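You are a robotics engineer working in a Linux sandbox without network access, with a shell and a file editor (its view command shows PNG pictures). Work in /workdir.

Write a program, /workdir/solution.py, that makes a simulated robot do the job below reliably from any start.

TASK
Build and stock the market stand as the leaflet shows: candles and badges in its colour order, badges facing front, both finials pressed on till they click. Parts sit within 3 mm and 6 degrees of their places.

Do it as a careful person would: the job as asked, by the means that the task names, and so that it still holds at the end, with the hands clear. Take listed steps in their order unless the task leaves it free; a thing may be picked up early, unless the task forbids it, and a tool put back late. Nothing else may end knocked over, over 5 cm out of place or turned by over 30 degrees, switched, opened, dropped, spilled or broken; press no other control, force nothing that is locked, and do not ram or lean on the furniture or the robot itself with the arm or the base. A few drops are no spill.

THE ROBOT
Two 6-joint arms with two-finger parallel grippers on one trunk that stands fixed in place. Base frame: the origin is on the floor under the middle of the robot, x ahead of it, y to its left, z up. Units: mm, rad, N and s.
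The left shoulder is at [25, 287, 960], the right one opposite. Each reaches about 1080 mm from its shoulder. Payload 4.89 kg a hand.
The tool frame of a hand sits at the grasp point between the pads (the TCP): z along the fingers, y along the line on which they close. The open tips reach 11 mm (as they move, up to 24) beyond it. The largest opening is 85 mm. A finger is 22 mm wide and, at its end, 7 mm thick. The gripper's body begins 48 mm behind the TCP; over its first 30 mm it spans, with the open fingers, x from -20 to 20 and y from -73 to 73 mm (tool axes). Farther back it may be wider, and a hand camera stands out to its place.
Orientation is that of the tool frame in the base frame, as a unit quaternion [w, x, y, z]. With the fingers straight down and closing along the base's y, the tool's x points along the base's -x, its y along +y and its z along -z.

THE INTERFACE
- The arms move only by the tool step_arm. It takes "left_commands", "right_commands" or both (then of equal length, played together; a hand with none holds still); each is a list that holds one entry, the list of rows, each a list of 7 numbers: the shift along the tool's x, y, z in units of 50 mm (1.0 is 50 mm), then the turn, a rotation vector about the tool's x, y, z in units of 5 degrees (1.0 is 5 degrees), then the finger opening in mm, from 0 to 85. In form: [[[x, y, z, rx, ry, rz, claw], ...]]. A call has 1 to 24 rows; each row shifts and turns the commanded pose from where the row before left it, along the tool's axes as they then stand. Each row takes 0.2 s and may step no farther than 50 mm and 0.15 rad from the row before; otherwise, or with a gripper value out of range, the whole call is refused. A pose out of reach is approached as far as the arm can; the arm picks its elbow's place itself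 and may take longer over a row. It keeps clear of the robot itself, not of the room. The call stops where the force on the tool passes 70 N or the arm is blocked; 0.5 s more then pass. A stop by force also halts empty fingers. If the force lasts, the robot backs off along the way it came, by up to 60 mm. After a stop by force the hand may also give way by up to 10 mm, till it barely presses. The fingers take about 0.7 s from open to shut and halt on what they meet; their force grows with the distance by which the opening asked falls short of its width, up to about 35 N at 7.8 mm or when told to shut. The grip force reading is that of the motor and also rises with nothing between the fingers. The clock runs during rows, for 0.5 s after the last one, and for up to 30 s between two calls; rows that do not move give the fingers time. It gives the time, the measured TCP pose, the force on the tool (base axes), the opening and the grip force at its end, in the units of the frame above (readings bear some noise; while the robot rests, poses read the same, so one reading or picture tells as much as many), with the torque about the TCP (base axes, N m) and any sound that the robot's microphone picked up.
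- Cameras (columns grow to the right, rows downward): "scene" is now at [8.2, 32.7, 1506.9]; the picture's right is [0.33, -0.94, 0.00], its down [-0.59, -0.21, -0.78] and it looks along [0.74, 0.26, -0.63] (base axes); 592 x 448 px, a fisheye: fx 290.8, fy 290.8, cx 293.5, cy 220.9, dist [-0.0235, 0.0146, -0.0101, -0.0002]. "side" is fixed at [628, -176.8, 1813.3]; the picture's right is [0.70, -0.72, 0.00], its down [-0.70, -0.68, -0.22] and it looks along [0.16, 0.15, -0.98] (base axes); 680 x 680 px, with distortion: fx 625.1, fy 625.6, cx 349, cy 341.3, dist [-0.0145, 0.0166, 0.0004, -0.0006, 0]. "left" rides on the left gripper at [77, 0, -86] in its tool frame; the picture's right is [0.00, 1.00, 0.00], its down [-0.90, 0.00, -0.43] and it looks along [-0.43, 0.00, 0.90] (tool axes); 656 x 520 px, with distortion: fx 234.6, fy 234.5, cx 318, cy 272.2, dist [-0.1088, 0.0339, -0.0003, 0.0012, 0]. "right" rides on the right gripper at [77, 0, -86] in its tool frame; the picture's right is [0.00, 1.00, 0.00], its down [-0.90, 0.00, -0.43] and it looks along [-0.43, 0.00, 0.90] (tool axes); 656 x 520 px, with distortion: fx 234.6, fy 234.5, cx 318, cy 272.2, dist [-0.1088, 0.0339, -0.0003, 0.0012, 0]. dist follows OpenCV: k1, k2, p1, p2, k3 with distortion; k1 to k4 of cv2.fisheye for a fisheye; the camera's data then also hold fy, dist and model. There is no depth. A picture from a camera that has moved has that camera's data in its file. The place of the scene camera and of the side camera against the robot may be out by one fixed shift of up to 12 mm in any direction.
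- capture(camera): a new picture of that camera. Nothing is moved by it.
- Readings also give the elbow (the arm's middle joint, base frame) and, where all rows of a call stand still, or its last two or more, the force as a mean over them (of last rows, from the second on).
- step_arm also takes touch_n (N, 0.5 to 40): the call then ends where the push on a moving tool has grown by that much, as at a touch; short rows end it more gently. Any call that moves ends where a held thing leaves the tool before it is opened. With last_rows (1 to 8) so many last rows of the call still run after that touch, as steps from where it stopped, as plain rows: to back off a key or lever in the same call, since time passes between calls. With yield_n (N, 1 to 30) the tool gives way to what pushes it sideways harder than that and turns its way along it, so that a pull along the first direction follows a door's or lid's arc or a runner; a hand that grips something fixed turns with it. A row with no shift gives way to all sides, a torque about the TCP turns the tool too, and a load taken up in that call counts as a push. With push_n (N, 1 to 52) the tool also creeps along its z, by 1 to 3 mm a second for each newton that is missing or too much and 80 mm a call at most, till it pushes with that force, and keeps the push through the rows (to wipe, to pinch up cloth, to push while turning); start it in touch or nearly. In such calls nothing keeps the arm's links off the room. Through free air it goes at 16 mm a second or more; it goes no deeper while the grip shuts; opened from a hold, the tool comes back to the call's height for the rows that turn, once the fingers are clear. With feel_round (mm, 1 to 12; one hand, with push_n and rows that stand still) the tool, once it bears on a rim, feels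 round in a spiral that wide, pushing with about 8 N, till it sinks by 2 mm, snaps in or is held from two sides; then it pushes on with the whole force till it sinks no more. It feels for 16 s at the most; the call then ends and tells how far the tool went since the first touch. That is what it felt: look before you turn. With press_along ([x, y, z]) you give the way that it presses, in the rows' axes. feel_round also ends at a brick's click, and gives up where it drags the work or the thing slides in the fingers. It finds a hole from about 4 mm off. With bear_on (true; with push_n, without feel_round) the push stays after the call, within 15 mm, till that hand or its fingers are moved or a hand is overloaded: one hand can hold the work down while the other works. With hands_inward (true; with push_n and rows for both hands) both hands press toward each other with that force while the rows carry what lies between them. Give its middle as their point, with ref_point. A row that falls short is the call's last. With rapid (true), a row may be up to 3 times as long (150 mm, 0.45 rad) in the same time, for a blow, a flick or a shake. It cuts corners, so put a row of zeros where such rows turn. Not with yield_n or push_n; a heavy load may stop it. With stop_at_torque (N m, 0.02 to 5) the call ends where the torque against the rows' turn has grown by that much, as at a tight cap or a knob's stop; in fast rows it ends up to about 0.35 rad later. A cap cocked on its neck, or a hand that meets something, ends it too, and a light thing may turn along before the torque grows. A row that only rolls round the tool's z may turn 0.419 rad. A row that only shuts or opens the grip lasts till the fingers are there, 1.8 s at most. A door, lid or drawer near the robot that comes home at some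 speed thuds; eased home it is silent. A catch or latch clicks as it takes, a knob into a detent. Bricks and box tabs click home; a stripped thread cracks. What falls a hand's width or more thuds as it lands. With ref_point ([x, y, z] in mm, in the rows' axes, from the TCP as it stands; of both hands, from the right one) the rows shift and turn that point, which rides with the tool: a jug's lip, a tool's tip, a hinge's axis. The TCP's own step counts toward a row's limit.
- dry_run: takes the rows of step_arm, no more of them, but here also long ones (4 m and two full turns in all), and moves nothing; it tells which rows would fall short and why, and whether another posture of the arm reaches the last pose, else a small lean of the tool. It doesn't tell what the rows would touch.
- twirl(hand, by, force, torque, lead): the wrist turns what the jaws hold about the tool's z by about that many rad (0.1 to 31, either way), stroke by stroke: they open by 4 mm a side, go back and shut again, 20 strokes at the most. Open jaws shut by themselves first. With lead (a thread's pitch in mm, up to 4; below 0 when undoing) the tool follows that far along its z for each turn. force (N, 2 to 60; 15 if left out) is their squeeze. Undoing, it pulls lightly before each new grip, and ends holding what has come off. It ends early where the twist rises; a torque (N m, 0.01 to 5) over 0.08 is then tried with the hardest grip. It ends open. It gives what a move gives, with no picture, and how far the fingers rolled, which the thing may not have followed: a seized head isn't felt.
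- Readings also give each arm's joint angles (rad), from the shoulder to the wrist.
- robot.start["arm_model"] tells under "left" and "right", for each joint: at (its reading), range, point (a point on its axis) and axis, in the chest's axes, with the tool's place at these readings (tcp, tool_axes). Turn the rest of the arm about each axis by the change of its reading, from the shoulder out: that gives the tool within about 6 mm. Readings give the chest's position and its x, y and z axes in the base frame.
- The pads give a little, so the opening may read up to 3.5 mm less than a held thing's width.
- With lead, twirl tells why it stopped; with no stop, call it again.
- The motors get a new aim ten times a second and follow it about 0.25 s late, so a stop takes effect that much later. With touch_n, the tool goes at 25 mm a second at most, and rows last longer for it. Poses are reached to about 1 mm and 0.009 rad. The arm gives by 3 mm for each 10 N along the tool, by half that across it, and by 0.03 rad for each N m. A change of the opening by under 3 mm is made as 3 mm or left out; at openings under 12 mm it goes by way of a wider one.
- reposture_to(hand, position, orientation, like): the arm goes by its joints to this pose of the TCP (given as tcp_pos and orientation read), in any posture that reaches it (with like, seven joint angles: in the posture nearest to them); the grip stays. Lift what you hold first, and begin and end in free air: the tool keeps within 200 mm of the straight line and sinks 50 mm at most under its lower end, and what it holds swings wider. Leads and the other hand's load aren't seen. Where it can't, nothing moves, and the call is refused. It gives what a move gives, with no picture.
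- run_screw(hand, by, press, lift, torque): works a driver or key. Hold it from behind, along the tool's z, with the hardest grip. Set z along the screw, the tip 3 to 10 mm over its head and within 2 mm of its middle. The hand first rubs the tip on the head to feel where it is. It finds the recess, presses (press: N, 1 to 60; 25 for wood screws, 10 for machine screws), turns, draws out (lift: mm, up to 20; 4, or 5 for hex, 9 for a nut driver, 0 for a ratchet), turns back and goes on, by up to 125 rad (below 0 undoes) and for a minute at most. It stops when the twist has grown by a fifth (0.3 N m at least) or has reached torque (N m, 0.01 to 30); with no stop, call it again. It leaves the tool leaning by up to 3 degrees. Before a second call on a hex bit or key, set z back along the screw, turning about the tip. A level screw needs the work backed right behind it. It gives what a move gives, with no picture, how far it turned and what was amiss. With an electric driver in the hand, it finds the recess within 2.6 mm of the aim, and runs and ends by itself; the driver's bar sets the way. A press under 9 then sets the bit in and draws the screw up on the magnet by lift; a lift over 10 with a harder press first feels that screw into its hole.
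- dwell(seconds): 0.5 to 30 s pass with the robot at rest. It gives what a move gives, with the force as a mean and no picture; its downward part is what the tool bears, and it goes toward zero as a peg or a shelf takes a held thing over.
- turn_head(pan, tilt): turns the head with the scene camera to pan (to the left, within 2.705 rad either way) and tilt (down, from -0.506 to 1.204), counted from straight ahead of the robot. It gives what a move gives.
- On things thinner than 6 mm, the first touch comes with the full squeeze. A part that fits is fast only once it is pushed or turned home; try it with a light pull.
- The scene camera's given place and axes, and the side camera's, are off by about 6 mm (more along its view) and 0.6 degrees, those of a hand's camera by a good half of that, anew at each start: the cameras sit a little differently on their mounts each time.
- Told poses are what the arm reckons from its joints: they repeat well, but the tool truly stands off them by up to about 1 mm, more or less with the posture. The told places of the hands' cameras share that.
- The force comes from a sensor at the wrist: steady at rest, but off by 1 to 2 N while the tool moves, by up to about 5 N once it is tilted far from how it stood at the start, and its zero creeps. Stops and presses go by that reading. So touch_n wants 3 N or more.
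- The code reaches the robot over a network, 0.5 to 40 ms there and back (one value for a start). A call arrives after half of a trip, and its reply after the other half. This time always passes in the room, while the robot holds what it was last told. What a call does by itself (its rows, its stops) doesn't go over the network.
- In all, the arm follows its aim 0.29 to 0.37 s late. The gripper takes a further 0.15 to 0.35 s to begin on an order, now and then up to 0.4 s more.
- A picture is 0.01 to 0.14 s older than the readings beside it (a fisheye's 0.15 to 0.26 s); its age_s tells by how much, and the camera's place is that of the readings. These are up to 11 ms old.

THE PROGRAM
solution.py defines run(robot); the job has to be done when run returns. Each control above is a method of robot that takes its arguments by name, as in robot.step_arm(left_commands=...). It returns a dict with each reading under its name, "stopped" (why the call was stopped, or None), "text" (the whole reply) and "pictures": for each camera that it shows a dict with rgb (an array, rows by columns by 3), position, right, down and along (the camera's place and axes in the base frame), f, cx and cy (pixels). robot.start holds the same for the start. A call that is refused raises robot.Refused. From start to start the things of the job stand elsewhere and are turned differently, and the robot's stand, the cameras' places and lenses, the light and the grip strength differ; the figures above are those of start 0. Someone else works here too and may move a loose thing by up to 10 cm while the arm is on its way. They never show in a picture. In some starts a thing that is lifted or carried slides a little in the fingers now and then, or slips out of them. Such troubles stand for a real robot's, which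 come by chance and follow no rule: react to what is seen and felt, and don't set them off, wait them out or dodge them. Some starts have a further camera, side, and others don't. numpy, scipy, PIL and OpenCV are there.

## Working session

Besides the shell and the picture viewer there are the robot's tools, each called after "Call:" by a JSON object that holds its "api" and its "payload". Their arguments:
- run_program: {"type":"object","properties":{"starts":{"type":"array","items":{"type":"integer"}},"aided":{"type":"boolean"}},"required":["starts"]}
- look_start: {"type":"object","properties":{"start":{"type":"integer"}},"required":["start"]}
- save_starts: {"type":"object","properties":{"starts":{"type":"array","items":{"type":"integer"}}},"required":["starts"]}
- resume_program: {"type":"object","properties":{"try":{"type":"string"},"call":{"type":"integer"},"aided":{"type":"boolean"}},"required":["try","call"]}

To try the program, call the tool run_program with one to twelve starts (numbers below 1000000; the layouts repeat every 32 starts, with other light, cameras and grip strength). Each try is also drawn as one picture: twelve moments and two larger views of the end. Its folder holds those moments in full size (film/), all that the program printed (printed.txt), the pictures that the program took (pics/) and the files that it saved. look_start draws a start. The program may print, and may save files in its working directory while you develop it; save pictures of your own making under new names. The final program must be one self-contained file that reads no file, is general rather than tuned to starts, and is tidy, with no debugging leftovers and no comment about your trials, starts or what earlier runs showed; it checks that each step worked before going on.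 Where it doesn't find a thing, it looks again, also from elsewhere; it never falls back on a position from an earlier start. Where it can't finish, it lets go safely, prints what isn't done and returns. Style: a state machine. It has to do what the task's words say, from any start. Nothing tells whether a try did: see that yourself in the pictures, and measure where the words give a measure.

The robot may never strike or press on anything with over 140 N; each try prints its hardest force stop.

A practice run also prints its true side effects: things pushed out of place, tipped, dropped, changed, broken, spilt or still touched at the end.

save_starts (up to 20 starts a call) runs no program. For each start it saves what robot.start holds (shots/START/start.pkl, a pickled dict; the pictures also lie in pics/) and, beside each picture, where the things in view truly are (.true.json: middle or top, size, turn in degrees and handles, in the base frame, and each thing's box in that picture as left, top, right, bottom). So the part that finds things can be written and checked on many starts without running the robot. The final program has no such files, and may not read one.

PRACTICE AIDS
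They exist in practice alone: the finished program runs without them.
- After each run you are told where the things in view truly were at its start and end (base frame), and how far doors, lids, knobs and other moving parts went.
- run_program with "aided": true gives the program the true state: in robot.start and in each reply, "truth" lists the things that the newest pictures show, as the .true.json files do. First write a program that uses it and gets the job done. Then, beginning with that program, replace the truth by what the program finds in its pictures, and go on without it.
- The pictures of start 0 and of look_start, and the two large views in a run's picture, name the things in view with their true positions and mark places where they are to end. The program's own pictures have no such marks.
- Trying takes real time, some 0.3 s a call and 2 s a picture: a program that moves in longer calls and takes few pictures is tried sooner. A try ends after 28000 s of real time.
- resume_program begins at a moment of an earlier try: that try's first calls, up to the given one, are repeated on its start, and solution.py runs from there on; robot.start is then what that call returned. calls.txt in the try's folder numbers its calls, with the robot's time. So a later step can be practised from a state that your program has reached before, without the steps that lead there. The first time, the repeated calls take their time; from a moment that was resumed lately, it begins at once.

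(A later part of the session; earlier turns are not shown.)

```bash
cd /workdir; sed -n 380,740p src/g_job.py
```

```text
        self.use(hand)
        hand.claw = self.plan.grip.opening
        self.travel(hand, hand.within_reach(at_height(over, max(LOOK_HEIGHT, over[2, 3]))))
        self.spot()
        return self.descend

    def descend(self):
        hand = self.hand
        if not (hand.go(self.grip_pose(self.plan.clear), 25) and hand.go(self.grip_pose(6), touch_n=6)):
            raise Trouble("the fingers met something")
        self.spot()
        hand.free_force = hand.force
        hand.go(self.grip_pose(3), touch_n=4)
        hand.glide((self.grip_pose() - hand.tool)[:3, 3], 2.0, touch_n=4)
        if self.plan.grip.grounded and not hand.bears():
            hand.rise(-4, 1.0, touch_n=3.5)
        log("at grip", twist_between(self.grip_pose(), hand.tool)[:3], hand.stopped, hand.force, quiet=not hand.stopped)  #dev
        return self.grasp

    def grasp(self):
        hand, plan = self.hand, self.plan
        held, before = inverse(hand.tool) @ plan.part.world() @ plan.pick_turn, hand.force
        if plan.grip.grounded:          # fingers that miss a flat part must not shut against the ground
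            hand.grip(plan.grip.width - 3)
        if not plan.grip.grounded or hand.opening > plan.grip.width - 1.5:
            hand.grip(0.0)
        log("grasp", hand.opening, hand.force - before, twist_between(inverse(plan.grip.pose), held)[:3])  #dev
        if hand.claw or not -4 < hand.opening - plan.grip.width < 2:
            raise Trouble("the fingers did not close on the part")
        if plan.part is self.base:
            return self.slide
        hand.take(plan.part, plan.grip.squared(held))
        return self.lift

    def lift(self):
        if not self.draw_out(18):
            self.hand.let_go()
            raise Trouble("the part does not come free")
        if self.goal is not None:
            return self.set_down
        grip = self.plan.grip           # a part held by the pads' corners creeps out of them till it is upright
        return self.bring if grip.grounded or grip in HANDLING[self.plan.part.kind].grips else self.show

    def show(self):
        """Hold the part up before the other hand's camera, which sees from the side how it lies in the fingers."""
        hand, other, part = self.hand, self.other_hand(self.hand), self.plan.part
        self.travel(hand, tool_pose((560, 20 * hand.sign, 1060)))
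        views = [hand.look()]
        other.claw = 20.0
        self.travel(other, tool_pose((575, 140 * other.sign, 1055), 0, 0, -35 * other.sign))
        views.append(other.look())
        self.park(other)
        before = part.pose  #dev
        hand.take(part, part.pose)
        track_load(views, part, self.things)
        part.home, part.play = part.pose, np.minimum(part.play, 0.4)
        log("show", tw(before, part.pose), [edge_count([view], [part], self.things) for view in views], views[1].wobble[:3])  #dev
        return self.replan

    # ----- states: seating it -----

    def seated_tool(self, height):
        """The tool's pose with the held part this high over its seat."""
        return shift(z=height) @ self.step.seat() @ self.plan.seat_turn @ inverse(self.plan.part.pose)

    def seat_axes(self):
        return self.step.seat() @ self.plan.seat_turn

    def offset(self):
        """The held part's position from its seat, in the axes that it will have there."""
        return (inverse(self.seat_axes()) @ self.plan.part.world())[:3, 3]

    def bring(self):
        """Carry the part over all that stands on the base, and see that the base is still there."""
        hand, step = self.hand, self.step
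        low = step.depth + SAG
        high = top_of([thing for thing in self.things if step.root in thing.lineage()]) + SAG - step.seat()[2, 3]
        for height in (high, low) if high > low + 12 else (low,):
            self.travel(hand, hand.within_reach(self.seated_tool(height)))
            self.sight()
        self.misses = []
        return self.gauge

    def hover(self, aside, height):
        """Shift the held part to this place over its seat."""
        for _ in range(2):
            miss = (self.seat_axes() @ pose((*aside, height)) - self.plan.part.world())[:3, 3]
            if np.hypot(*miss[:2]) > 0.45 or abs(miss[2]) > 1.5:
                self.hand.glide(miss)

    def sink(self, force, floors, beyond=4.5):
        """Lower the held part till it bears with the force, or is held up when a little beyond one of the floors."""
        hand = self.hand
        for floor in floors:
            now = self.offset()[2]
            heights = np.arange(floor - beyond, now - 0.5, 1.5)
            heights = np.r_[heights[heights < floor + 6], heights[heights >= floor + 6][::2]][::-1]
            if len(heights):
                hand.follow([shift(z=height - now) @ hand.tool for height in heights], touch_n=force)
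                log("sink", force, self.offset(), "TOUCH" if hand.stopped else "", hand.force - hand.free_force, quiet=not hand.bears())  #dev
                if hand.bears():
                    break
        return self.offset()[2]

    def rest_on_rim(self):
        """Take the held part to be level and at the height of the rim of its seat."""
        part, tool = self.plan.part, self.hand.tool
        swing = np.cross(part.pose[:3, 2], tool[2, :3])[1]
        part.pose = pose(PAD_MIDDLE) @ pose(axes=spin(swing * EY)) @ pose(-PAD_MIDDLE) @ part.pose
        part.home = part.pose = inverse(tool) @ shift(z=self.step.depth - self.offset()[2]) @ part.world()

    def gauge(self):
        """Rest the part on the rim of its seat. That levels it and tells its height, so a look shows the rest."""
        hand, part, step = self.hand, self.plan.part, self.step
        beside = HANDLING[part.kind].beside
        aside = pose(self.seat_axes()[:3, :2] @ (beside or (0, 0)))
        height = max(self.offset()[2], step.depth + 4) if beside else step.depth + 8
        while hand.strain(aside @ self.seated_tool(height)) == np.inf and height > step.depth + 8:
            height -= 4
        if not hand.go(aside @ self.seated_tool(height), touch_n=8):
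            raise Trouble("the part met something")
        hand.free_force = hand.force
        if not beside or self.sink(8, (step.depth,), 8.0) < step.depth - 6:
            self.sight()
            return self.insert
        before = part.pose  #dev
        self.rest_on_rim()
        view = self.sight()
        self.rest_on_rim()
        fit([view], {part: part.play * (1, 1, 0.05, 1, 0.1, 1)}, self.things, (6, 3, 2))
        part.home = part.pose
        log("gauge", tw(before, part.pose), "off", tw(self.seat_axes(), part.world()), edge_count([view], [part], self.things))  #dev
        return self.insert

    def insert(self):
        """Lower the part into its seat; where it lands on a ledge, hop round till it goes on.

        A part that spans two supports and lands on one dips onto the other, which then goes along with the hops.
        """
        hand, step, hop = self.hand, self.step, self.step.depth + 2.5
        hand.sounds = ""
        hand.rise(hop + 0.5 - self.offset()[2])
        if angle(hand.tool, self.seated_tool(0)) > 0.4:
            hand.go(pose(self.seat_axes()[:3, :2] @ likeliest_spot(self.misses)) @ self.seated_tool(hop + 0.5))
        dip = 5.0 if len(step.supports) > 1 else 1.5
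        for _ in range(8 if len(step.supports) > 1 else 4):
            self.hover(likeliest_spot(self.misses), hop)
            height = self.sink(9, (*step.ledges, 0))
            if height < (6.5 if step.kind == "finial" else min(step.ledges) / 4):
                return self.settle
            self.misses.append(self.offset()[:2])
            ledge = min(step.ledges, key=lambda level: abs(level - height))
            if not ledge - dip < height < ledge + 1.5:
                break
            hop = min(ledge + 2.5, height + 4)
        if len(self.misses) >= 8 + 4 * self.mishaps or not self.draw_out(max(step.depth - height, 0) + 4 + 2 * dip):
            raise Trouble("the part does not go in")
        return self.gauge

    def settle(self):
        """Push a finial on as far as the fingers' hold allows."""
        if self.step.kind == "finial" and "snap" not in self.hand.sounds:
            self.sink(16, (0,))
        self.step.clicked = "snap" in self.hand.sounds
        return self.release

    def release(self):
        part, step = self.plan.part, self.step
        step.proud = self.offset()[2] > 2.2
        self.hand.let_go()
        part.seat(step.seat(), step.carrier())
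        step.part, step.presses = part, 0
        self.withdraw()
        return self.verify

    def lose(self, step, why):
        """Take it that a step's part is no longer in its seat."""
        self.lost, step.part = step.part, None
        self.lost.lay(self.lost.world())
        raise Trouble(why)

    def verify(self):
        """See that the part sits in its place; press it down where that is in doubt or where it has to click."""
        step, part, view = self.step, self.step.part, self.step_aside()
        if track([view], step.root, self.things) < 0.5:
            raise Trouble(f"the {step.root.kind} is not where it was")
        log("verify", tw(step.seat(), part.world()), edge_count([view], [part], self.things), round(presence([view], part, self.things, -1), 2))  #dev
        if is_missing([view], part, self.things):
            self.lose(step, "the part did not stay in its seat")
        doubtful = step.proud or agreement([view], [part], self.things) < 0.5
        if step.presses < (2 if step.kind == "finial" and not step.clicked else 1 if doubtful else 0):
            return self.press_down
        if step.root is self.base:
            self.mishaps = 0
        return self.choose

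    def press_down(self):
        """Press on top of the part with the shut fingers, which also tells how high it stands."""
        step = self.step
        step.presses += 1
        step.part.seat(step.seat(), step.carrier())
        hand, T = plan_press(step.part, self.hands, self.things)
        self.use(hand)
        hand.claw, hand.sounds = 0.0, ""
        self.travel(hand, hand.within_reach(shift(z=step.depth + 8) @ T))
        view = hand.look()
        track([view], step.root, self.things)
        hand.trust(view)
        T = plan_press(step.part, [hand], self.things)[1]
        if hand.go(shift(z=5) @ T, 3.0, touch_n=4):
            hand.rise(-10, 1.5, touch_n=4)
        log("on top", hand.name, tool_angles(T), (hand.tool - T)[:3, 3], hand.force)  #dev
        for force in (28, 40, 52) if step.kind == "finial" else (10,):
            if "snap" not in hand.sounds and hand.tool[2, 3] > T[2, 3] - 4:
                hand.press(force)
                log("press", force, (hand.tool - T)[:3, 3], hand.force)  #dev
        height = hand.tool[2, 3] - T[2, 3]
        hand.rise(30, 10)
        hand.grip(30.0)
        step.clicked |= "snap" in hand.sounds
        if abs(height) > 3.5 and not step.clicked:
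            self.lose(step, "the part does not sit right")
        step.proud = False
        return self.verify

    # ----- states: putting things right, and ending -----

    def recover(self):
        """Draw the hand clear, look where things are now, and go on from there."""
        hand, plan, step = self.hand, self.plan, self.step
        self.mishaps += 1
        if self.mishaps > MAX_MISHAPS:
            return self.give_up
        if not self.steps:
            return self.survey
        if hand.load and self.goal is not None:
            return self.set_down
        if hand.load:
            sunk = step.depth + 9 - self.offset()[2]
            if sunk > 2 and np.hypot(*self.offset()[:2]) < 10 and not self.draw_out(sunk):
                return self.release
            self.find_again(step.root)
            return self.show
        if plan and hand is plan.hand and distance(hand.tool, self.grip_pose()) < plan.clear:
            self.withdraw()
        if plan and plan.part is not self.base and not step.part:
            self.lost = plan.part
        self.find_again(self.base)
        if self.lost:
            return self.search
        if step and step.part:
            return self.verify
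        return self.choose if self.steps[0].part else self.make_room

    def replan(self):
        """Go on with the held part. Where its seat has got out of reach, put it into the tray or onto the table."""
        hand, part = self.hand, self.plan.part
        handling, obstacles = HANDLING[part.kind], obstacles_of(self.things, but=part)
        for step in [self.step] + self.stopovers(part):
            tools, strains = handling.strains(hand, step.seat(), inverse(part.pose))
            cost, i = roomiest(hand, tools, strains, self.plan.grip.width + 4, obstacles)
            if cost < np.inf:
                self.step, self.plan.seat_turn = step, handling.turns[i]
                return self.bring
        if not self.find_resting_place():
            raise Trouble("the seat is out of reach")
        return self.set_down

    def find_resting_place(self):
        """Make a free place on the table the goal for the held part, if the hand reaches one."""
        hand, part = self.hand, self.hand.load
        stance = pose(axes=spin(np.cross(hand.tool[:3, 2], -EZ)) @ part.world()[:3, :3])
        rests = resting_poses(part, [stance], part.middle(), self.things, self.room_at)
        self.goal = next((T for T in rests if hand.strain(T @ inverse(part.pose)) < np.inf), None)
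        self.plan.seat_turn = np.eye(4)
        return self.goal is not None

    def set_down(self):
        """Lay the held part on the table at the goal."""
        hand = self.hand
        T = self.goal @ self.plan.seat_turn @ inverse(hand.load.pose)
        self.travel(hand, hand.within_reach(shift(z=SAG) @ T))
        if hand.go(shift(z=4) @ T, 3.5, touch_n=5):
            hand.rise(-8, 1.5, touch_n=5)
        self.lost, self.mishaps = hand.load, self.mishaps + 1
        hand.let_go()
        self.withdraw()
        return self.search

    def views_round(self, part, height):
        hand = self.left if part.middle()[1] > 60 else self.right
        hand.claw = 20.0
        return self.circle(hand, part, (0, -65, 65), height)

    def seek(self, views, part):
        """Whether the views show the part somewhere on the table, and closer ones bear that out."""
        return (seek_part(views, part, self.things, self.area)
                and seek_part(views + self.views_round(part, 880), part, self.things, around(part.middle(), 60)))

    def search(self):
        """Look for a part that is not where it was taken to be: round its old place, then all over the table."""
        part, step, self.plan, self.goal = self.lost, self.step, None, None
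        if distance(part.world(), self.tray.pose) < 260:
            self.use(self.right)
            self.find_again(self.tray)
        views = self.views_round(part, 960)
        track(views, part, self.things)
        log("search", part.middle(), round(presence(views, part, self.things), 2), edge_count(views, [part], self.things))  #dev
        if presence(views, part, self.things) < 0.7 or agreement(views, [part], self.things) < 0.85:
            if not (self.seek(views, part) or self.seek(self.tour(self.left) + self.tour(self.right), part)):
                raise Trouble("the part is not to be seen")
            log("found", part.middle(), part.world()[:3, 2], part.world()[:3, 1])  #dev
        self.lost = None
        if not part.parent:
            rest(part, self.things)
        if part in self.tray_places and is_at(part, self.tray.pose @ self.tray_places[part]):
            part.seat(self.tray.pose @ self.tray_places[part], self.tray)
        elif is_at(part, step.seat()):
            part.seat(step.seat(), step.carrier())
            step.part, step.proud, step.presses = part, True, 0
            return self.verify
        return self.choose if self.steps[0].part or not part.parent else self.make_room

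    def inspect(self):
        """Look the finished stand over; a part that is no longer in its place is fetched again."""
        views = self.circle(self.hand, self.base, (0, -60, 60), 1000)
        if track(views, self.base, self.things) < 0.5:
            raise Trouble("the stand is not where it was")
        log("inspect", [(round(float(presence(views, s.part, self.things)), 1), round(agreement(views, [s.part], self.things), 1)) for s in self.steps])  #dev
        for self.step in self.steps:
            if is_missing(views, self.step.part, self.things):
                self.lose(self.step, "the part is no longer in its seat")
        self.step = None
        return self.finish

    def finish(self):
        for hand in self.hands:
            self.park(hand)
        loose = [str(step) for step in self.steps if step.kind == "finial" and not step.clicked]
        print(f"Not done: no click was heard from {len(loose)} finial(s)." if loose else "The stand is built and stocked.")

    def give_up(self):
        """Say what is left, lay down what is held, and draw the arms back."""
        print("Not done:", ", ".join(str(step) for step in self.steps if not step.part) or "the last check")
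        if self.hand and self.hand.load and self.find_resting_place():
            self.set_down()
        for hand in self.hands:
            self.park(hand)


def run(robot):
    Job(robot).run()
```

```bash
cd /workdir; cat /tmp/st1.txt /tmp/st2.txt; ps aux | grep python | head; cat dev/st.py dev/states.py dev/tail.py
```

```text
agent     4943  0.0  0.0   4320  2648 ?        S    07:04   0:00 grep python
exec(open('/workdir/dev/lib.py').read()); OFFLINE=0; log=lambda *a,**k:None
_ST={}
def states(run):
    if run not in _ST: _ST[run]=pickle.load(open(f'/workdir/dev/st/{run}.pkl','rb'))+(unpack(pickle.load(open(f'/workdir/runs/{run}/record.pkl','rb'))),)
    return _ST[run]
def job_at(run,call,what='choose'):
    out,room,st=states(run); c=next(x for x in out if x['what']==what and x['call']>=call)
    r=R0(st); r.Refused=KeyError; J=Job(r); hands={h.name:h for h in J.hands}
    for n,(m,g,t) in c['hands'].items(): h=hands[n]; h.mount,h.gain,h.tool=m,g,t
    J.things=T=[Thing(k,col,P_) for k,col,P_,*_ in c['things']]; J.tray_places={}
    for t,(_,_,_,p,h,pv,pl,hm,tp) in zip(T,c['things']):
        t.parent=None if p is None else T[p]; t.holder=hands.get(h); t.pivot,t.play,t.home=pv,pl,hm
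        if tp is not None: J.tray_places[t]=tp
    J.base,J.tray,J.leaflet=T[:3]; J.parts=T[3:]; J.area=c['area']; J.call=c['call']
    J.room_at=lambda s: room[tuple(np.moveaxis(np.clip(np.round((np.asarray(s)[...,:2]-(WORK_AREA[0][0],WORK_AREA[1][0]))/CELL).astype(int),0,np.array(room.shape)-1),-1,0))]
    J.steps=[]
    for s in leaflet_steps(J.base,'blue orange purple green'.split(),'yellow purple green red'.split()):
        for name,place,p in c['steps']:
            if name==str(s) and np.allclose(place,s.place): s.part=None if p is None else T[p]; J.steps.append(s)
    J.seen=[]
    for call,n,op,w in c['views']:
        v=View(hands[n],unpack(record(run)[call])['pictures'][n],op); v.wobble=w; J.seen.append(v)
    return J,T[c['part']]
COL={'wood':(170,210,230),'cream':(220,240,240),'brown':(30,60,110),'amber':(30,130,210),'teal':(160,160,0),'pink':(220,170,240),'red':(0,0,220),'orange':(0,120,255),'yellow':(0,220,240),'green':(0,170,0),'blue':(220,60,0),'purple':(200,40,140)}
def sketch(J,part,solids=(),r=130,k=1.6,text=''):
    """top view round the part; x up, y left"""
    n=int(2*r*k); im=np.full((n,n,3),170,np.uint8); m=part.middle()
    px=lambda p:np.int32(np.round(np.c_[(m[1]-p[:,1]+r)*k,(m[0]-p[:,0]+r)*k]))
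    bx=[(carry(t.world(),b[:3]+CORNERS*b[3:]),COL[t.colour]) for t in J.things for b in t.shape.boxes]
    for c,col in sorted(bx,key=lambda o:o[0][:,2].max()):
        h=cv2.convexHull(px(c)); cv2.fillConvexPoly(im,h,col); cv2.polylines(im,[h],True,(60,60,60))
    for T,bs,col in solids:
        for b in bs: cv2.polylines(im,[cv2.convexHull(px(carry(T,b[:3]+CORNERS*b[3:])))],True,col)
    cv2.putText(im,text,(3,14),0,.45,(0,0,0),1); im[0]=im[:,0]=0; return im
# states.py RUN...: replay runs with their own code; dump the world at each choose that has a loose part, and at each seek_part
import sys,pickle,os,numpy as np
for run in sys.argv[1:]:
    if os.path.exists(f'/workdir/dev/st/{run}.pkl'): continue
    G={'__name__':'sol'}; exec(compile(open(f'/workdir/runs/{run}/solution.py').read(),'sol','exec'),G)
    G['OFFLINE']=1; G['log']=lambda *a,**k:None; G['print']=lambda *a,**k:None
    V=G['View']; init=V.__init__
    def vinit(s,*a): init(s,*a); s.call=G['CLOCK']['calls']
    V.__init__=vinit
    J=G['Job']; job=G['DropJob' if G.get('DROPS') else 'Job'](G['Recorder'](None,G['load_record'](run))); out=[]
    def dump(what,part,views=()):
        T=job.things
        out.append(dict(what=what,call=G['CLOCK']['calls'],part=T.index(part),
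            things=[(t.kind,t.colour,t.pose,T.index(t.parent) if t.parent else None,t.holder.name if t.holder else None,t.pivot,t.play,t.home,job.tray_places.get(t)) for t in T],
            steps=[(str(s),s.place,T.index(s.part) if s.part else None) for s in job.steps],area=getattr(job,'area',None),
            views=[(v.call,v.hand.name,v.opening,v.wobble) for v in views],hands={h.name:(h.mount,h.gain,h.tool) for h in job.hands}))
    ch=J.choose
    def choose(s):
        if G['CLOCK']['calls']>1500: raise SystemError
        step=next((t for t in s.steps if not t.part),None)
        loose=[p for p in s.parts_for(step) if not p.parent] if step else []
        if loose or (step and s.mishaps and s.parts_for(step)): dump('choose',(loose or s.parts_for(step))[0])
        return ch(s)
    J.choose=choose; sp=G['seek_part']
    def seek(views,part,*a): dump('seek',part,views); return sp(views,part,*a)
    G['seek_part']=seek
    try: job.run()
    except SystemError as e: pass
    pickle.dump((out,job.room_at(G['level_grid'](*G['WORK_AREA'],G['CELL'],740.))),open(f'/workdir/dev/st/{run}.pkl','wb')); print(run,len(out),G['CLOCK'],flush=True)


# ---- dev harness ----
import pickle, os, time, traceback, glob
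np.set_printoptions(suppress=True, precision=1, linewidth=250)
LOG = []
CLOCK = {'calls': 0, 't': 0.0, 'pics': 0}
def log(*a, quiet=False):
    LOG.append(f"[{CLOCK['calls']} {CLOCK['t']:.0f}s p{CLOCK['pics']}] " + ' '.join(str(x) for x in a).replace('np.float64', ''))
    if OFFLINE: print(LOG[-1]) if not quiet or OFFLINE > 1 else None
    else:
        with open('log.txt', 'a') as f: f.write(('. ' if quiet else '') + LOG[-1] + '\n')
def tw(A, B):
    t = twist_between(A, B); return np.r_[t[:3], np.degrees(t[3:])]
def extra(text):
    return ' | '.join(l for l in text.split('\n') if not l.startswith(('t:', 'left_', 'right_', 'chest', 'head', 'left joints allow', 'right joints allow')) and 'as much as was asked' not in l and 'stops so far' not in l)
def edge_count(*a):
    e = outline_errors(*a); return int((e < 1.2).sum()), len(e)
OFFLINE = 0
class Recorder:
    def __init__(s, robot, past=None, upto=0):
        s.robot, s.past, s.upto, s.i = robot, past, upto, 0
        s.Refused = getattr(robot, 'Refused', RuntimeError)
        s.start = past[0] if past else robot.start
        s.file, s.part = open('record.pkl', 'wb') if robot else None, 0
        s.dump(s.start)
    def dump(s, x):
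        if s.file:
            if s.file.tell() > 35e6: s.part += 1; s.file = open(f'record{s.part}.pkl', 'wb')
            pickle.dump(pack(x), s.file); s.file.flush()
    def __getattr__(s, name):
        def call(**k):
            replay = s.past and s.i + 1 < len(s.past) and (CLOCK['calls'] < s.upto or not s.robot)
            if replay:
                s.i += 1; r = s.past[s.i]
                if r['call'] != name: raise SystemError(f"replay wants {name}, has {r['call']} at {CLOCK}")
                r = unpack(r)
            elif not s.robot: raise SystemError('end of record')
            else:
                r = dict(getattr(s.robot, name)(**k)); r['call'] = name; r['args'] = k
            s.dump(r)
            CLOCK['pics'] += name == 'capture'; CLOCK['calls'] += 1
            CLOCK['t'] = r.get('t', CLOCK['t'])
            if name != 'capture' and extra(r['text']): log('>', extra(r['text']))
            return r
        return call
def pack(r):
    r = dict(r); r['pictures'] = {k: dict(p, rgb=p['rgb'] if isinstance(p['rgb'], bytes) else cv2.imencode('.png', np.asarray(p['rgb']), [16, 1])[1].tobytes()) for k, p in r.get('pictures', {}).items()}
    return r
def unpack(r):
    r = dict(r); r['pictures'] = {k: dict(p, rgb=cv2.imdecode(np.frombuffer(p['rgb'], np.uint8), 1)) for k, p in r.get('pictures', {}).items()}
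    return r
def load_record(name):
    out = []
    for path in sorted(glob.glob(f'/workdir/runs/{name}/record*.pkl')):
      with open(path, 'rb') as f:
        try:
            while True: out.append(pickle.load(f))
        except EOFError: pass
    out[0] = unpack(out[0])
    return out
RESUME = None
DROPS = None
class DropJob(Job):
    def __init__(s, robot):
        Job.__init__(s, robot)
        s.chance = np.random.default_rng(int(np.asarray(robot.start['pictures']['left']['rgb'], np.int64).sum()))
        s.drops = [int(s.chance.choice(d)) for d in DROPS[0]]; s.shows = [int(s.chance.choice(d)) for d in DROPS[2]]; log('DROPS', s.drops, s.shows); s.all = None
    def bring(s):
        s.all = s.all or list(s.steps)
        i = s.all.index(s.step) if s.step in s.all else -1
        if i in s.drops:
            s.drops.remove(i); hand = s.hand
            up, over, _ = route(hand, hand.within_reach(s.seated_tool(s.step.depth + SAG)), s.things)
            h = s.chance.uniform(0.3, 1) * (up[2, 3] - hand.tool[2, 3])
            if s.chance.random() < 0.4: hand.go(up); L = hand.line(up, over); hand.follow(L[:1 + int(s.chance.random() * len(L) * .8)])
            else: hand.rise(h)
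            log('DROP', str(s.step), round(h), hand.load.middle()); hand.grip(s.plan.grip.width + 5); hand.let_go(); hand.send(np.zeros((5, 6)))
            raise Trouble('dev drop')
        if i in s.shows:
            s.shows.remove(i); return s.show
        return Job.bring(s)
    def give_up(s):
        step = next((t for t in s.steps if not t.part), None)
        if not step or step.kind not in ('badge', 'candle', 'finial'): return Job.give_up(s)
        log('SKIP', str(step)); print('SKIP', step); s.steps.remove(step); s.mishaps = 0
        if s.hand.load and s.find_resting_place(): s.set_down()
        if s.hand.load: return None
        s.lost = None
        if s.plan and s.hand is s.plan.hand and distance(s.hand.tool, s.grip_pose()) < s.plan.clear: s.withdraw()
        return s.choose
    def choose(s):
        if sum(1 for t in s.steps if t.part) >= DROPS[1]: return s.finish
        return Job.choose(s)
def run(robot):
    t0 = time.time()
    r = Recorder(robot, load_record(RESUME[0]), RESUME[1]) if RESUME else Recorder(robot)
    try: (DropJob if DROPS else Job)(r).run()
    except Exception: log(traceback.format_exc()); print(traceback.format_exc()[-400:])
    print(CLOCK, round(time.time() - t0), round(time.process_time()))
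```

```bash
cd /workdir; cat dev/lg.sh; grep -n "TROUBLE" runs/017_start16[13]/log.txt | cut -c1-150 | head -40
```

```text
#!/bin/bash
# lg.sh RUN FROM TO : compact log by call number
awk -v a=${2:-0} -v b=${3:-99999} '/^\[/{n=substr($1,2)+0} !/^\. /{ if(n>=a&&n<=b) print}' /workdir/runs/$1/log.txt | sed 's/ p[0-9]*\]/]/; s/  */ /g; s/\[ /[/g; s/ \]/]/g; s/-0\. /0 /g; s/\. / /g; s/\.\]/]/g; s/-0\]/0]/g; s/; the commanded pose.*//' | cut -c1-190
runs/017_start161/log.txt:91:[135 193s p25] TROUBLE insert the part does not go in
runs/017_start161/log.txt:150:[213 306s p40] TROUBLE bring dev drop
runs/017_start161/log.txt:219:[309 450s p58] TROUBLE bring dev drop
runs/017_start161/log.txt:272:[362 557s p73] TROUBLE descend the fingers met something
runs/017_start161/log.txt:283:[383 623s p79] TROUBLE descend the fingers met something
runs/017_start161/log.txt:294:[403 677s p85] TROUBLE descend the fingers met something
runs/017_start161/log.txt:305:[422 732s p91] TROUBLE descend the fingers met something
runs/017_start161/log.txt:316:[440 783s p97] TROUBLE descend the fingers met something
runs/017_start161/log.txt:327:[458 830s p103] TROUBLE descend the fingers met something
runs/017_start161/log.txt:338:[477 880s p109] TROUBLE descend the fingers met something
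runs/017_start161/log.txt:349:[495 932s p115] TROUBLE descend the fingers met something
runs/017_start161/log.txt:360:[513 980s p121] TROUBLE descend the fingers met something
runs/017_start161/log.txt:378:[527 1004s p123] TROUBLE bring dev drop
runs/017_start161/log.txt:503:[683 1263s p151] TROUBLE bring dev drop
runs/017_start163/log.txt:104:[149 215s p28] TROUBLE insert the part does not go in
runs/017_start163/log.txt:143:[216 293s p36] TROUBLE insert the part does not go in
runs/017_start163/log.txt:245:[359 467s p56] TROUBLE bring dev drop
runs/017_start163/log.txt:324:[418 570s p70] TROUBLE bring dev drop
runs/017_start163/log.txt:372:[455 638s p80] TROUBLE set_down the part slipped out of the fingers
runs/017_start163/log.txt:473:[558 797s p100] TROUBLE bring dev drop
runs/017_start163/log.txt:620:[751 1074s p131] TROUBLE bring dev drop
runs/017_start163/log.txt:667:[793 1154s p141] TROUBLE set_down the right arm fell short
runs/017_start163/log.txt:674:[797 1157s p141] TROUBLE set_down the right arm fell short
runs/017_start163/log.txt:681:[801 1161s p141] TROUBLE set_down the right arm fell short
runs/017_start163/log.txt:688:[805 1164s p141] TROUBLE set_down the right arm fell short
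runs/017_start163/log.txt:695:[809 1168s p141] TROUBLE set_down the right arm fell short
runs/017_start163/log.txt:702:[813 1171s p141] TROUBLE set_down the right arm fell short
runs/017_start163/log.txt:709:[817 1175s p141] TROUBLE set_down the right arm fell short
runs/017_start163/log.txt:716:[821 1178s p141] TROUBLE set_down the right arm fell short
runs/017_start163/log.txt:723:[825 1182s p141] TROUBLE set_down the right arm fell short
```

```bash
cd /workdir; cat src/c_fit.py
```

```text
# ---------------------------------------------------------------------------
# Pictures, and fitting shapes to their edges
# ---------------------------------------------------------------------------

EDGE_NOISE = 0.8                # pixels; generous, as neighbouring samples err together
MOUNT_SPREAD = (4.0, 0.45)      # mm and degrees by which a camera may sit off its told place
POSE_SPREAD = (0.5, 0.1)        # the same for the pose that a picture was taken from

TABLE_COLOUR = np.array([163.0, 168.0, 161.0])      # what the table top is balanced to

# Colour: hue range in degrees, saturation range, brightness range.
COLOURS = {
    "wood": ((20, 70), (0.09, 0.62), (90, 999)),
    "cream": ((-180, 180), (0.0, 0.45), (110, 999)),
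    "white": ((-180, 180), (0.0, 0.135), (196, 999)),
    "grey": ((-180, 180), (0.0, 0.11), (50, 215)),
    "dark": ((-180, 180), (0.0, 1.0), (0, 150)),
    "reddish": ((-45, 12), (0.22, 1.0), (60, 999)),
    "greenish": ((90, 200), (0.14, 1.0), (30, 999)),
    "brown": ((5, 34), (0.25, 0.9), (18, 190)),
    "amber": ((16, 40), (0.45, 1.0), (70, 999)),
    "bright amber": ((14, 40), (0.45, 1.0), (135, 999)),
    "teal": ((162, 198), (0.33, 1.0), (35, 999)),
    "pink": ((-72, -10), (0.06, 0.7), (70, 999)),
    "red": ((-14, 11), (0.45, 1.0), (45, 999)),
    "orange": ((14, 40), (0.55, 1.0), (60, 999)),
    "yellow": ((40, 64), (0.5, 1.0), (70, 999)),
    "green": ((95, 156), (0.3, 1.0), (25, 999)),
    "blue": ((204, 240), (0.4, 1.0), (30, 999)),
    "purple": ((250, 296), (0.3, 1.0), (30, 999)),
}


def hsv_of(rgb):
    hsv = cv2.cvtColor(np.asarray(rgb, np.float32).reshape(-1, 1, 3), cv2.COLOR_RGB2HSV)
    return [channel.reshape(rgb.shape[:-1]) for channel in hsv[:, 0].T]


def is_colour(rgb, name):
    hue, sat, val = hsv_of(rgb)
    (h0, h1), (s0, s1), (v0, v1) = COLOURS[name]
    return ((hue - h0) % 360 <= h1 - h0) & (sat >= s0) & (sat <= s1) & (val >= v0) & (val <= v1)


def likeness(rgb, name):
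    """From 0 to 1: how near colours are to the named one's hue, and how strong."""
    hue, sat, _ = hsv_of(rgb)
    off = (hue - np.mean(COLOURS[name][0]) + 180) % 360 - 180
    return np.exp(-(off / 24) ** 2) * np.clip((sat - 0.05) / 0.3, 0, 1)


def level_grid(xs, ys, cell, z):
    x, y = np.meshgrid(np.arange(*xs, cell), np.arange(*ys, cell), indexing="ij")
    return np.stack([x, y, np.full_like(x, z)], -1)


def camera_pose(picture):
    u, _, vt = np.linalg.svd(np.array([picture["right"], picture["down"], picture["along"]], float).T)
    return pose(picture["position"], u @ vt)


class View:
    """A hand camera's picture with the pose that it was taken from."""

    def __init__(self, hand, picture, opening):
        self.hand, self.opening = hand, opening
        self.rgb = np.asarray(picture["rgb"], np.float32)
        self.told_tool = camera_pose(picture) @ inverse(hand.told_mount)
        self.focal = np.array([picture["f"], picture.get("fy", picture["f"])], float)
        self.centre = np.array([picture["cx"], picture["cy"]], float)
        self.dist = np.r_[picture.get("dist", []), np.zeros(5)][:5]
        self.wobble = np.zeros(6)
        self.balance()

    def balance(self):
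        """Even out exposure and colour cast by the grey of the table top."""
        points = level_grid((620, 1060), (-520, 560), 10.0, TABLE_Z).reshape(-1, 3)
        seen = self.colours(self.pixels(points[self.shows(points)]))
        grey = seen[(seen.min(1) > 0.78 * seen.max(1)) & (seen[:, 1] > seen[:, 0] - 8) & (seen[:, 1] < 225)]
        if len(grey) > 300:
            self.hand.gain = (TABLE_COLOUR / np.median(grey, 0)).astype(np.float32)
        self.rgb = self.rgb * self.hand.gain

    @property
    def eye(self):
        return nudged(self.told_tool @ self.hand.mount, self.wobble)

    @property
    def tool(self):
        return self.eye @ inverse(self.hand.mount)

    def lens(self, local):
        """Pixels of points given in the camera's axes."""
        k1, k2, p1, p2, k3 = self.dist
        depth = np.maximum(local[..., 2], 1.0)
        x, y = local[..., 0] / depth, local[..., 1] / depth
        r2 = np.minimum(x * x + y * y, 3.5)
        radial = 1 + r2 * (k1 + r2 * (k2 + r2 * k3))
        bent = np.stack([x * radial + 2 * p1 * x * y + p2 * (r2 + 2 * x * x),
                         y * radial + p1 * (r2 + 2 * y * y) + 2 * p2 * x * y], -1)
        return np.clip(bent, -9, 9) * self.focal + self.centre

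    def pixels(self, points):
        return self.lens(carry(inverse(self.eye), points))

    def inside(self, uv, margin=6):
        height, width = self.rgb.shape[:2]
        return ((uv[..., 0] > margin) & (uv[..., 0] < width - 1 - margin)
                & (uv[..., 1] > margin) & (uv[..., 1] < height - 1 - margin))

    def shows(self, points):
        """Which points are in the picture and not behind the gripper."""
        gripper = np.vstack([finger_boxes(self.opening), PALM])
        shown = self.inside(self.pixels(points))
        shown[shown] = ~hidden(self.eye[:3, 3], points[shown], [(self.tool, gripper)], 1.0, 2.0)
        return shown

    def moved_to(self, tool):
        """A stand-in for the view that the camera would have with the tool there."""
        view = copy.copy(self)
        view.told_tool, view.wobble = tool, np.zeros(6)
        return view

    def coverage(self, thing):
        """How much of a thing is in sight, and how large."""
        points = carry(thing.world(), thing.shape.rows[::3, :3])
        return (self.shows(points) / np.linalg.norm(points - self.eye[:3, 3], axis=1) ** 0.5).sum()

    def colours(self, uv):
        flat = uv.reshape(-1, 2).astype(np.float32)
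        padded = np.zeros((-(-max(len(flat), 1) // 512) * 512, 2), np.float32)
        padded[:len(flat)] = flat
        out = cv2.remap(self.rgb, padded.reshape(-1, 512, 2), None, cv2.INTER_LINEAR,
                        borderMode=cv2.BORDER_REPLICATE)
        return out.reshape(-1, 3)[:len(flat)].reshape(*uv.shape[:-1], 3)


def hidden(eye, points, solids, grow, slack):
    """Which points are hidden from eye by the solids, each a pose with its boxes."""
    blocked = np.zeros(len(points), bool)
    for T, boxes in solids:
        back = inverse(T)
        start = carry(back, eye)
        ray = carry(back, points) - start
        length = np.linalg.norm(ray, axis=1)
        ray = np.where(np.abs(ray) < 1e-6, 1e-6, ray)[:, None]
        half = np.maximum(boxes[:, 3:] + grow, 0.05)
        a, b = (boxes[:, :3] - half - start) / ray, (boxes[:, :3] + half - start) / ray
        enter, leave = np.minimum(a, b).max(2), np.maximum(a, b).min(2)
        blocked |= ((enter < leave) & (leave > 0) & (enter < (1 - slack / length)[:, None])).any(1)
    return blocked


def screens(view, thing, others):
    """The solids that may hide a thing: the other things, and the other hand if that holds it."""
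    hand = thing.holder
    return ([other.solid(view) for other in others if other is not thing]
            + (hand.solids(hand.tool, hand.opening) if hand and hand is not view.hand else []))


def visible_edges(view, thing, others):
    """A thing's edge samples that the view shows: rows, pixels, outward normals, creases and trust."""
    T, eye = thing.world(view), view.eye[:3, 3]
    local_eye = carry(inverse(T), eye)
    rows = thing.shape.edges_from(local_eye)
    sight = unit(local_eye - rows[:, :3])
    shows_a, shows_b = (sight * rows[:, 6:9]).sum(1) > 0.03, (sight * rows[:, 13:16]).sum(1) > 0.03
    keep = np.choose(rows[:, 20].astype(int), [shows_a | shows_b, shows_a ^ shows_b, shows_a, shows_a])
    keep &= view.shows(carry(T, rows[:, :3]))
    rows, shows_a, shows_b = rows[keep], shows_a[keep], shows_b[keep]
    world = carry(T, rows[:, :3])
    uv = view.pixels(world)
    along = view.pixels(carry(T, rows[:, :3] + rows[:, 3:6])) - uv
    normal = unit(along[:, ::-1] * (1, -1))
    width_a, width_b = [((view.pixels(carry(T, rows[:, :3] + rows[:, i:i + 3] * rows[:, i + 3:i + 4])) - uv)
                         * normal).sum(1) for i in (9, 16)]
    normal *= -np.sign(np.where(shows_a, width_a, width_b))[:, None]
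    narrow = (shows_a & (np.abs(width_a) < 2.2)) | (shows_b & (np.abs(width_b) < 2.2) & (rows[:, 20] == OUTLINE))
    narrow &= rows[:, 20] != BEND
    crease = shows_a & shows_b & (rows[:, 20] == OUTLINE)
    keep = (np.linalg.norm(along, axis=1) > 0.25) & ~(narrow & crease)
    keep &= ~hidden(eye, world, [(T, thing.shape.cores)], -0.4, 1.2)
    keep &= ~hidden(eye, world, screens(view, thing, others), 0.3, 3.0)
    trust = np.where(narrow, 0.4, 1.0) * np.where(crease, 0.6, 1.0)
    return rows[keep], uv[keep], normal[keep], crease[keep], trust[keep]


class Match:
    """For each of a thing's edge samples in a view, the edges within reach pixels that could be it."""

    def __init__(self, view, thing, others, reach):
        self.view, self.thing = view, thing
        rows, uv, self.normal, self.crease, trust = visible_edges(view, thing, others)
        self.points, kind = rows[:, :3], rows[:, 20]
        if len(rows) == 0:
            return
        across = np.arange(-reach - 3, reach + 3.1, 0.5)
        tangent = self.normal[:, ::-1] * (1, -1)
        grid = (uv[:, None, None] + across[None, :, None, None] * self.normal[:, None, None]
                + np.array([-1.5, -0.5, 0.5, 1.5])[None, None, :, None] * tangent[:, None, None])
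        profile = view.colours(grid).mean(2)
        slope = 2 * gaussian_filter1d(profile, 1.3, axis=1, order=1, mode="nearest")
        strength = np.linalg.norm(slope, axis=2)
        own = is_colour(profile, thing.colour)
        if (kind == PAINT).any():
            own = np.where((kind == PAINT)[:, None], is_colour(profile, "red"), own | is_colour(profile, "red"))
        here, before, after = strength[:, 6:-6], strength[:, 5:-7], strength[:, 7:-5]
        good = (here > before) & (here >= after) & (here > 4.0)
        good &= (kind != RIM)[:, None] | (slope[:, 6:-6].sum(2) < 0)
        # Light thrown up from below tints a held part and a candle's flank, so their colour counts for less.
        tinted = thing.holder or (thing.kind == "candle" and not thing.parent)
        score = good * here * np.where(own[:, 3:-9] | own[:, 1:-11], 1.0, 0.25 if tinted else 0.0)
        score = np.where(score > 0.3 * score.max(1, keepdims=True), score, 0.0)
        offset = across[6:-6] + 0.25 * (before - after) / np.minimum(before + after - 2 * here, -1e-6)
        best = np.argsort(-score, 1)[:, :3]
        score = np.take_along_axis(score, best, 1)
        self.found = ((uv * self.normal).sum(1)[:, None]
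                      + np.where(score > 0, np.take_along_axis(offset, best, 1), 1e3))
        self.trust = trust[:, None] * np.minimum(score / 15.0, 1.0)

    def errors(self):
        """Pixels from each sample to its nearest candidate, their weights, and the samples in the camera's axes."""
        local = carry(inverse(self.view.eye) @ self.thing.world(self.view), self.points)
        errors = self.found - (self.view.lens(local) * self.normal).sum(1)[:, None]
        nearest = np.abs(errors).argmin(1)[:, None]
        return np.take_along_axis(errors, nearest, 1)[:, 0], np.take_along_axis(self.trust, nearest, 1)[:, 0], local


def matches_of(views, things, others, reach):
    found = [Match(view, thing, others, reach) for view in views for thing in things]
    return [match for match in found if len(match.points)]


def outline_errors(views, things, others):
    """Pixels from each of the things' outline samples in sight to an edge of the pictures."""
    return np.abs([error for m in matches_of(views, things, others, 2) for error in m.errors()[0][~m.crease]])


def agreement(views, things, others):
    errors = outline_errors(views, things, others)
    return (errors < 1.2).sum() / max(len(errors), 10)


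def merit(views, things, others):
    return np.maximum(1 - (outline_errors(views, things, others) / 1.3) ** 2, -0.5).sum()


def presence(views, thing, others, unseen=0.0):
    """The share of a thing's body that has its colour, as far as the views show it other than edge-on."""
    coloured = in_sight = 0.0
    for view in views:
        points = carry(thing.world(view), thing.shape.body)
        uv = view.pixels(points)
        if np.linalg.eigvalsh(np.cov(uv.T))[0] > 1.5:
            seen = view.shows(points) & ~hidden(view.eye[:3, 3], points, screens(view, thing, others), 0.0, 1.0)
            in_sight += seen.mean()
            coloured += (seen & is_colour(view.colours(uv), thing.colour)).mean()
    return coloured / in_sight if in_sight > 0.1 else unseen


def is_missing(views, thing, others):
    return presence(views, thing, others, unseen=1.0) < 0.3


def fit(views, free, others, reaches=(6, 3, 2), calibrate=False):
    """Move things until their edges lie on those of the pictures.

    free maps each thing to the spread that its pose may have: mm along and degrees about its
    own axes. With calibrate the cameras' mounts move too.
    """
    hands = list(dict.fromkeys(view.hand for view in views)) if calibrate else []
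    owners = {**free, **dict.fromkeys(views, POSE_SPREAD), **dict.fromkeys(hands, MOUNT_SPREAD)}
    column = {owner: slice(6 * i, 6 * i + 6) for i, owner in enumerate(owners)}
    spread = np.array([np.repeat(values, 6 // len(values)) for values in owners.values()], float)
    stiffness = 1 / np.maximum(np.c_[spread[:, :3], np.radians(spread[:, 3:])].ravel(), 1e-6) ** 2
    start = {thing: (thing.pose if thing.home is None else thing.home) @ pose(thing.pivot) for thing in free}

    for reach in reaches:
        matches = matches_of(views, free, others, reach)
        for cutoff in np.geomspace(reach + 1.0, max(1.2, reach / 3), 4):
            drift = np.concatenate([twist_between(start[t], t.pose @ pose(t.pivot)) for t in free]
                                   + [v.wobble for v in views] + [twist_between(h.told_mount, h.mount) for h in hands])
            H, g = np.diag(stiffness), -stiffness * drift
            for match in matches:
                view = match.view
                error, weight, local = match.errors()
                weight = weight * np.maximum(1 - (error / cutoff) ** 2, 0) ** 2 / EDGE_NOISE ** 2
                uv = view.lens(local)
                slope = np.stack([((view.lens(local + 0.05 * e) - uv) * match.normal).sum(1) / 0.05
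                                  for e in np.eye(3)], 1)
                blocks = {}
                for thing in match.thing.lineage():
                    if thing in free:
                        frame = inverse(view.eye) @ thing.world(view) @ pose(thing.pivot)
                        own = slope @ frame[:3, :3]
                        blocks[thing] = np.c_[own, np.cross(carry(inverse(frame), local), own)]
                if match.thing.holder is not view.hand:
                    for owner in (view, view.hand) if calibrate else (view,):
                        blocks[owner] = -np.c_[slope, np.cross(local, slope)]
                J, used = np.hstack(list(blocks.values())), np.r_[tuple(column[owner] for owner in blocks)]
                H[np.ix_(used, used)] += J.T @ (J * weight[:, None])
                g[used] += J.T @ (weight * np.clip(error, -50, 50))
            step = np.linalg.solve(H, g)
            for thing in free:
                thing.pose = nudged(thing.pose @ pose(thing.pivot), step[column[thing]]) @ pose(-thing.pivot)
            for view in views:
                view.wobble = view.wobble + step[column[view]]
            for hand in hands:
                hand.mount = nudged(hand.mount, step[column[hand]])


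def refit(views, lead, starts, spread, others, reaches):
    """Fit a thing, with what it carries, from other starting poses; it takes the best if that is clearly better."""
    group = [thing for thing in others if lead in thing.lineage()]
    free = {**{thing: thing.play for thing in group}, lead: spread}

    def state():
        return [thing.pose for thing in group], [view.wobble for view in views], lead.home

    def restore(poses, wobbles, home):
        lead.home = home
        for thing, T in zip(group, poses):
            thing.pose = T
        for view, wobble in zip(views, wobbles):
            view.wobble = wobble

    first = best = state()
    most = merit(views, group, others)
    most += 4 + 0.1 * abs(most)
    for start in starts:
        restore(first[0], [np.zeros(6)] * len(views), None)
        lead.pose = start
        fit(views, free, others, reaches)
        lead.home = None if first[2] is None else lead.pose
        score = merit(views, group, others)
        if score > most:
            best, most = state(), score
    restore(*best)
    return best is not first
```

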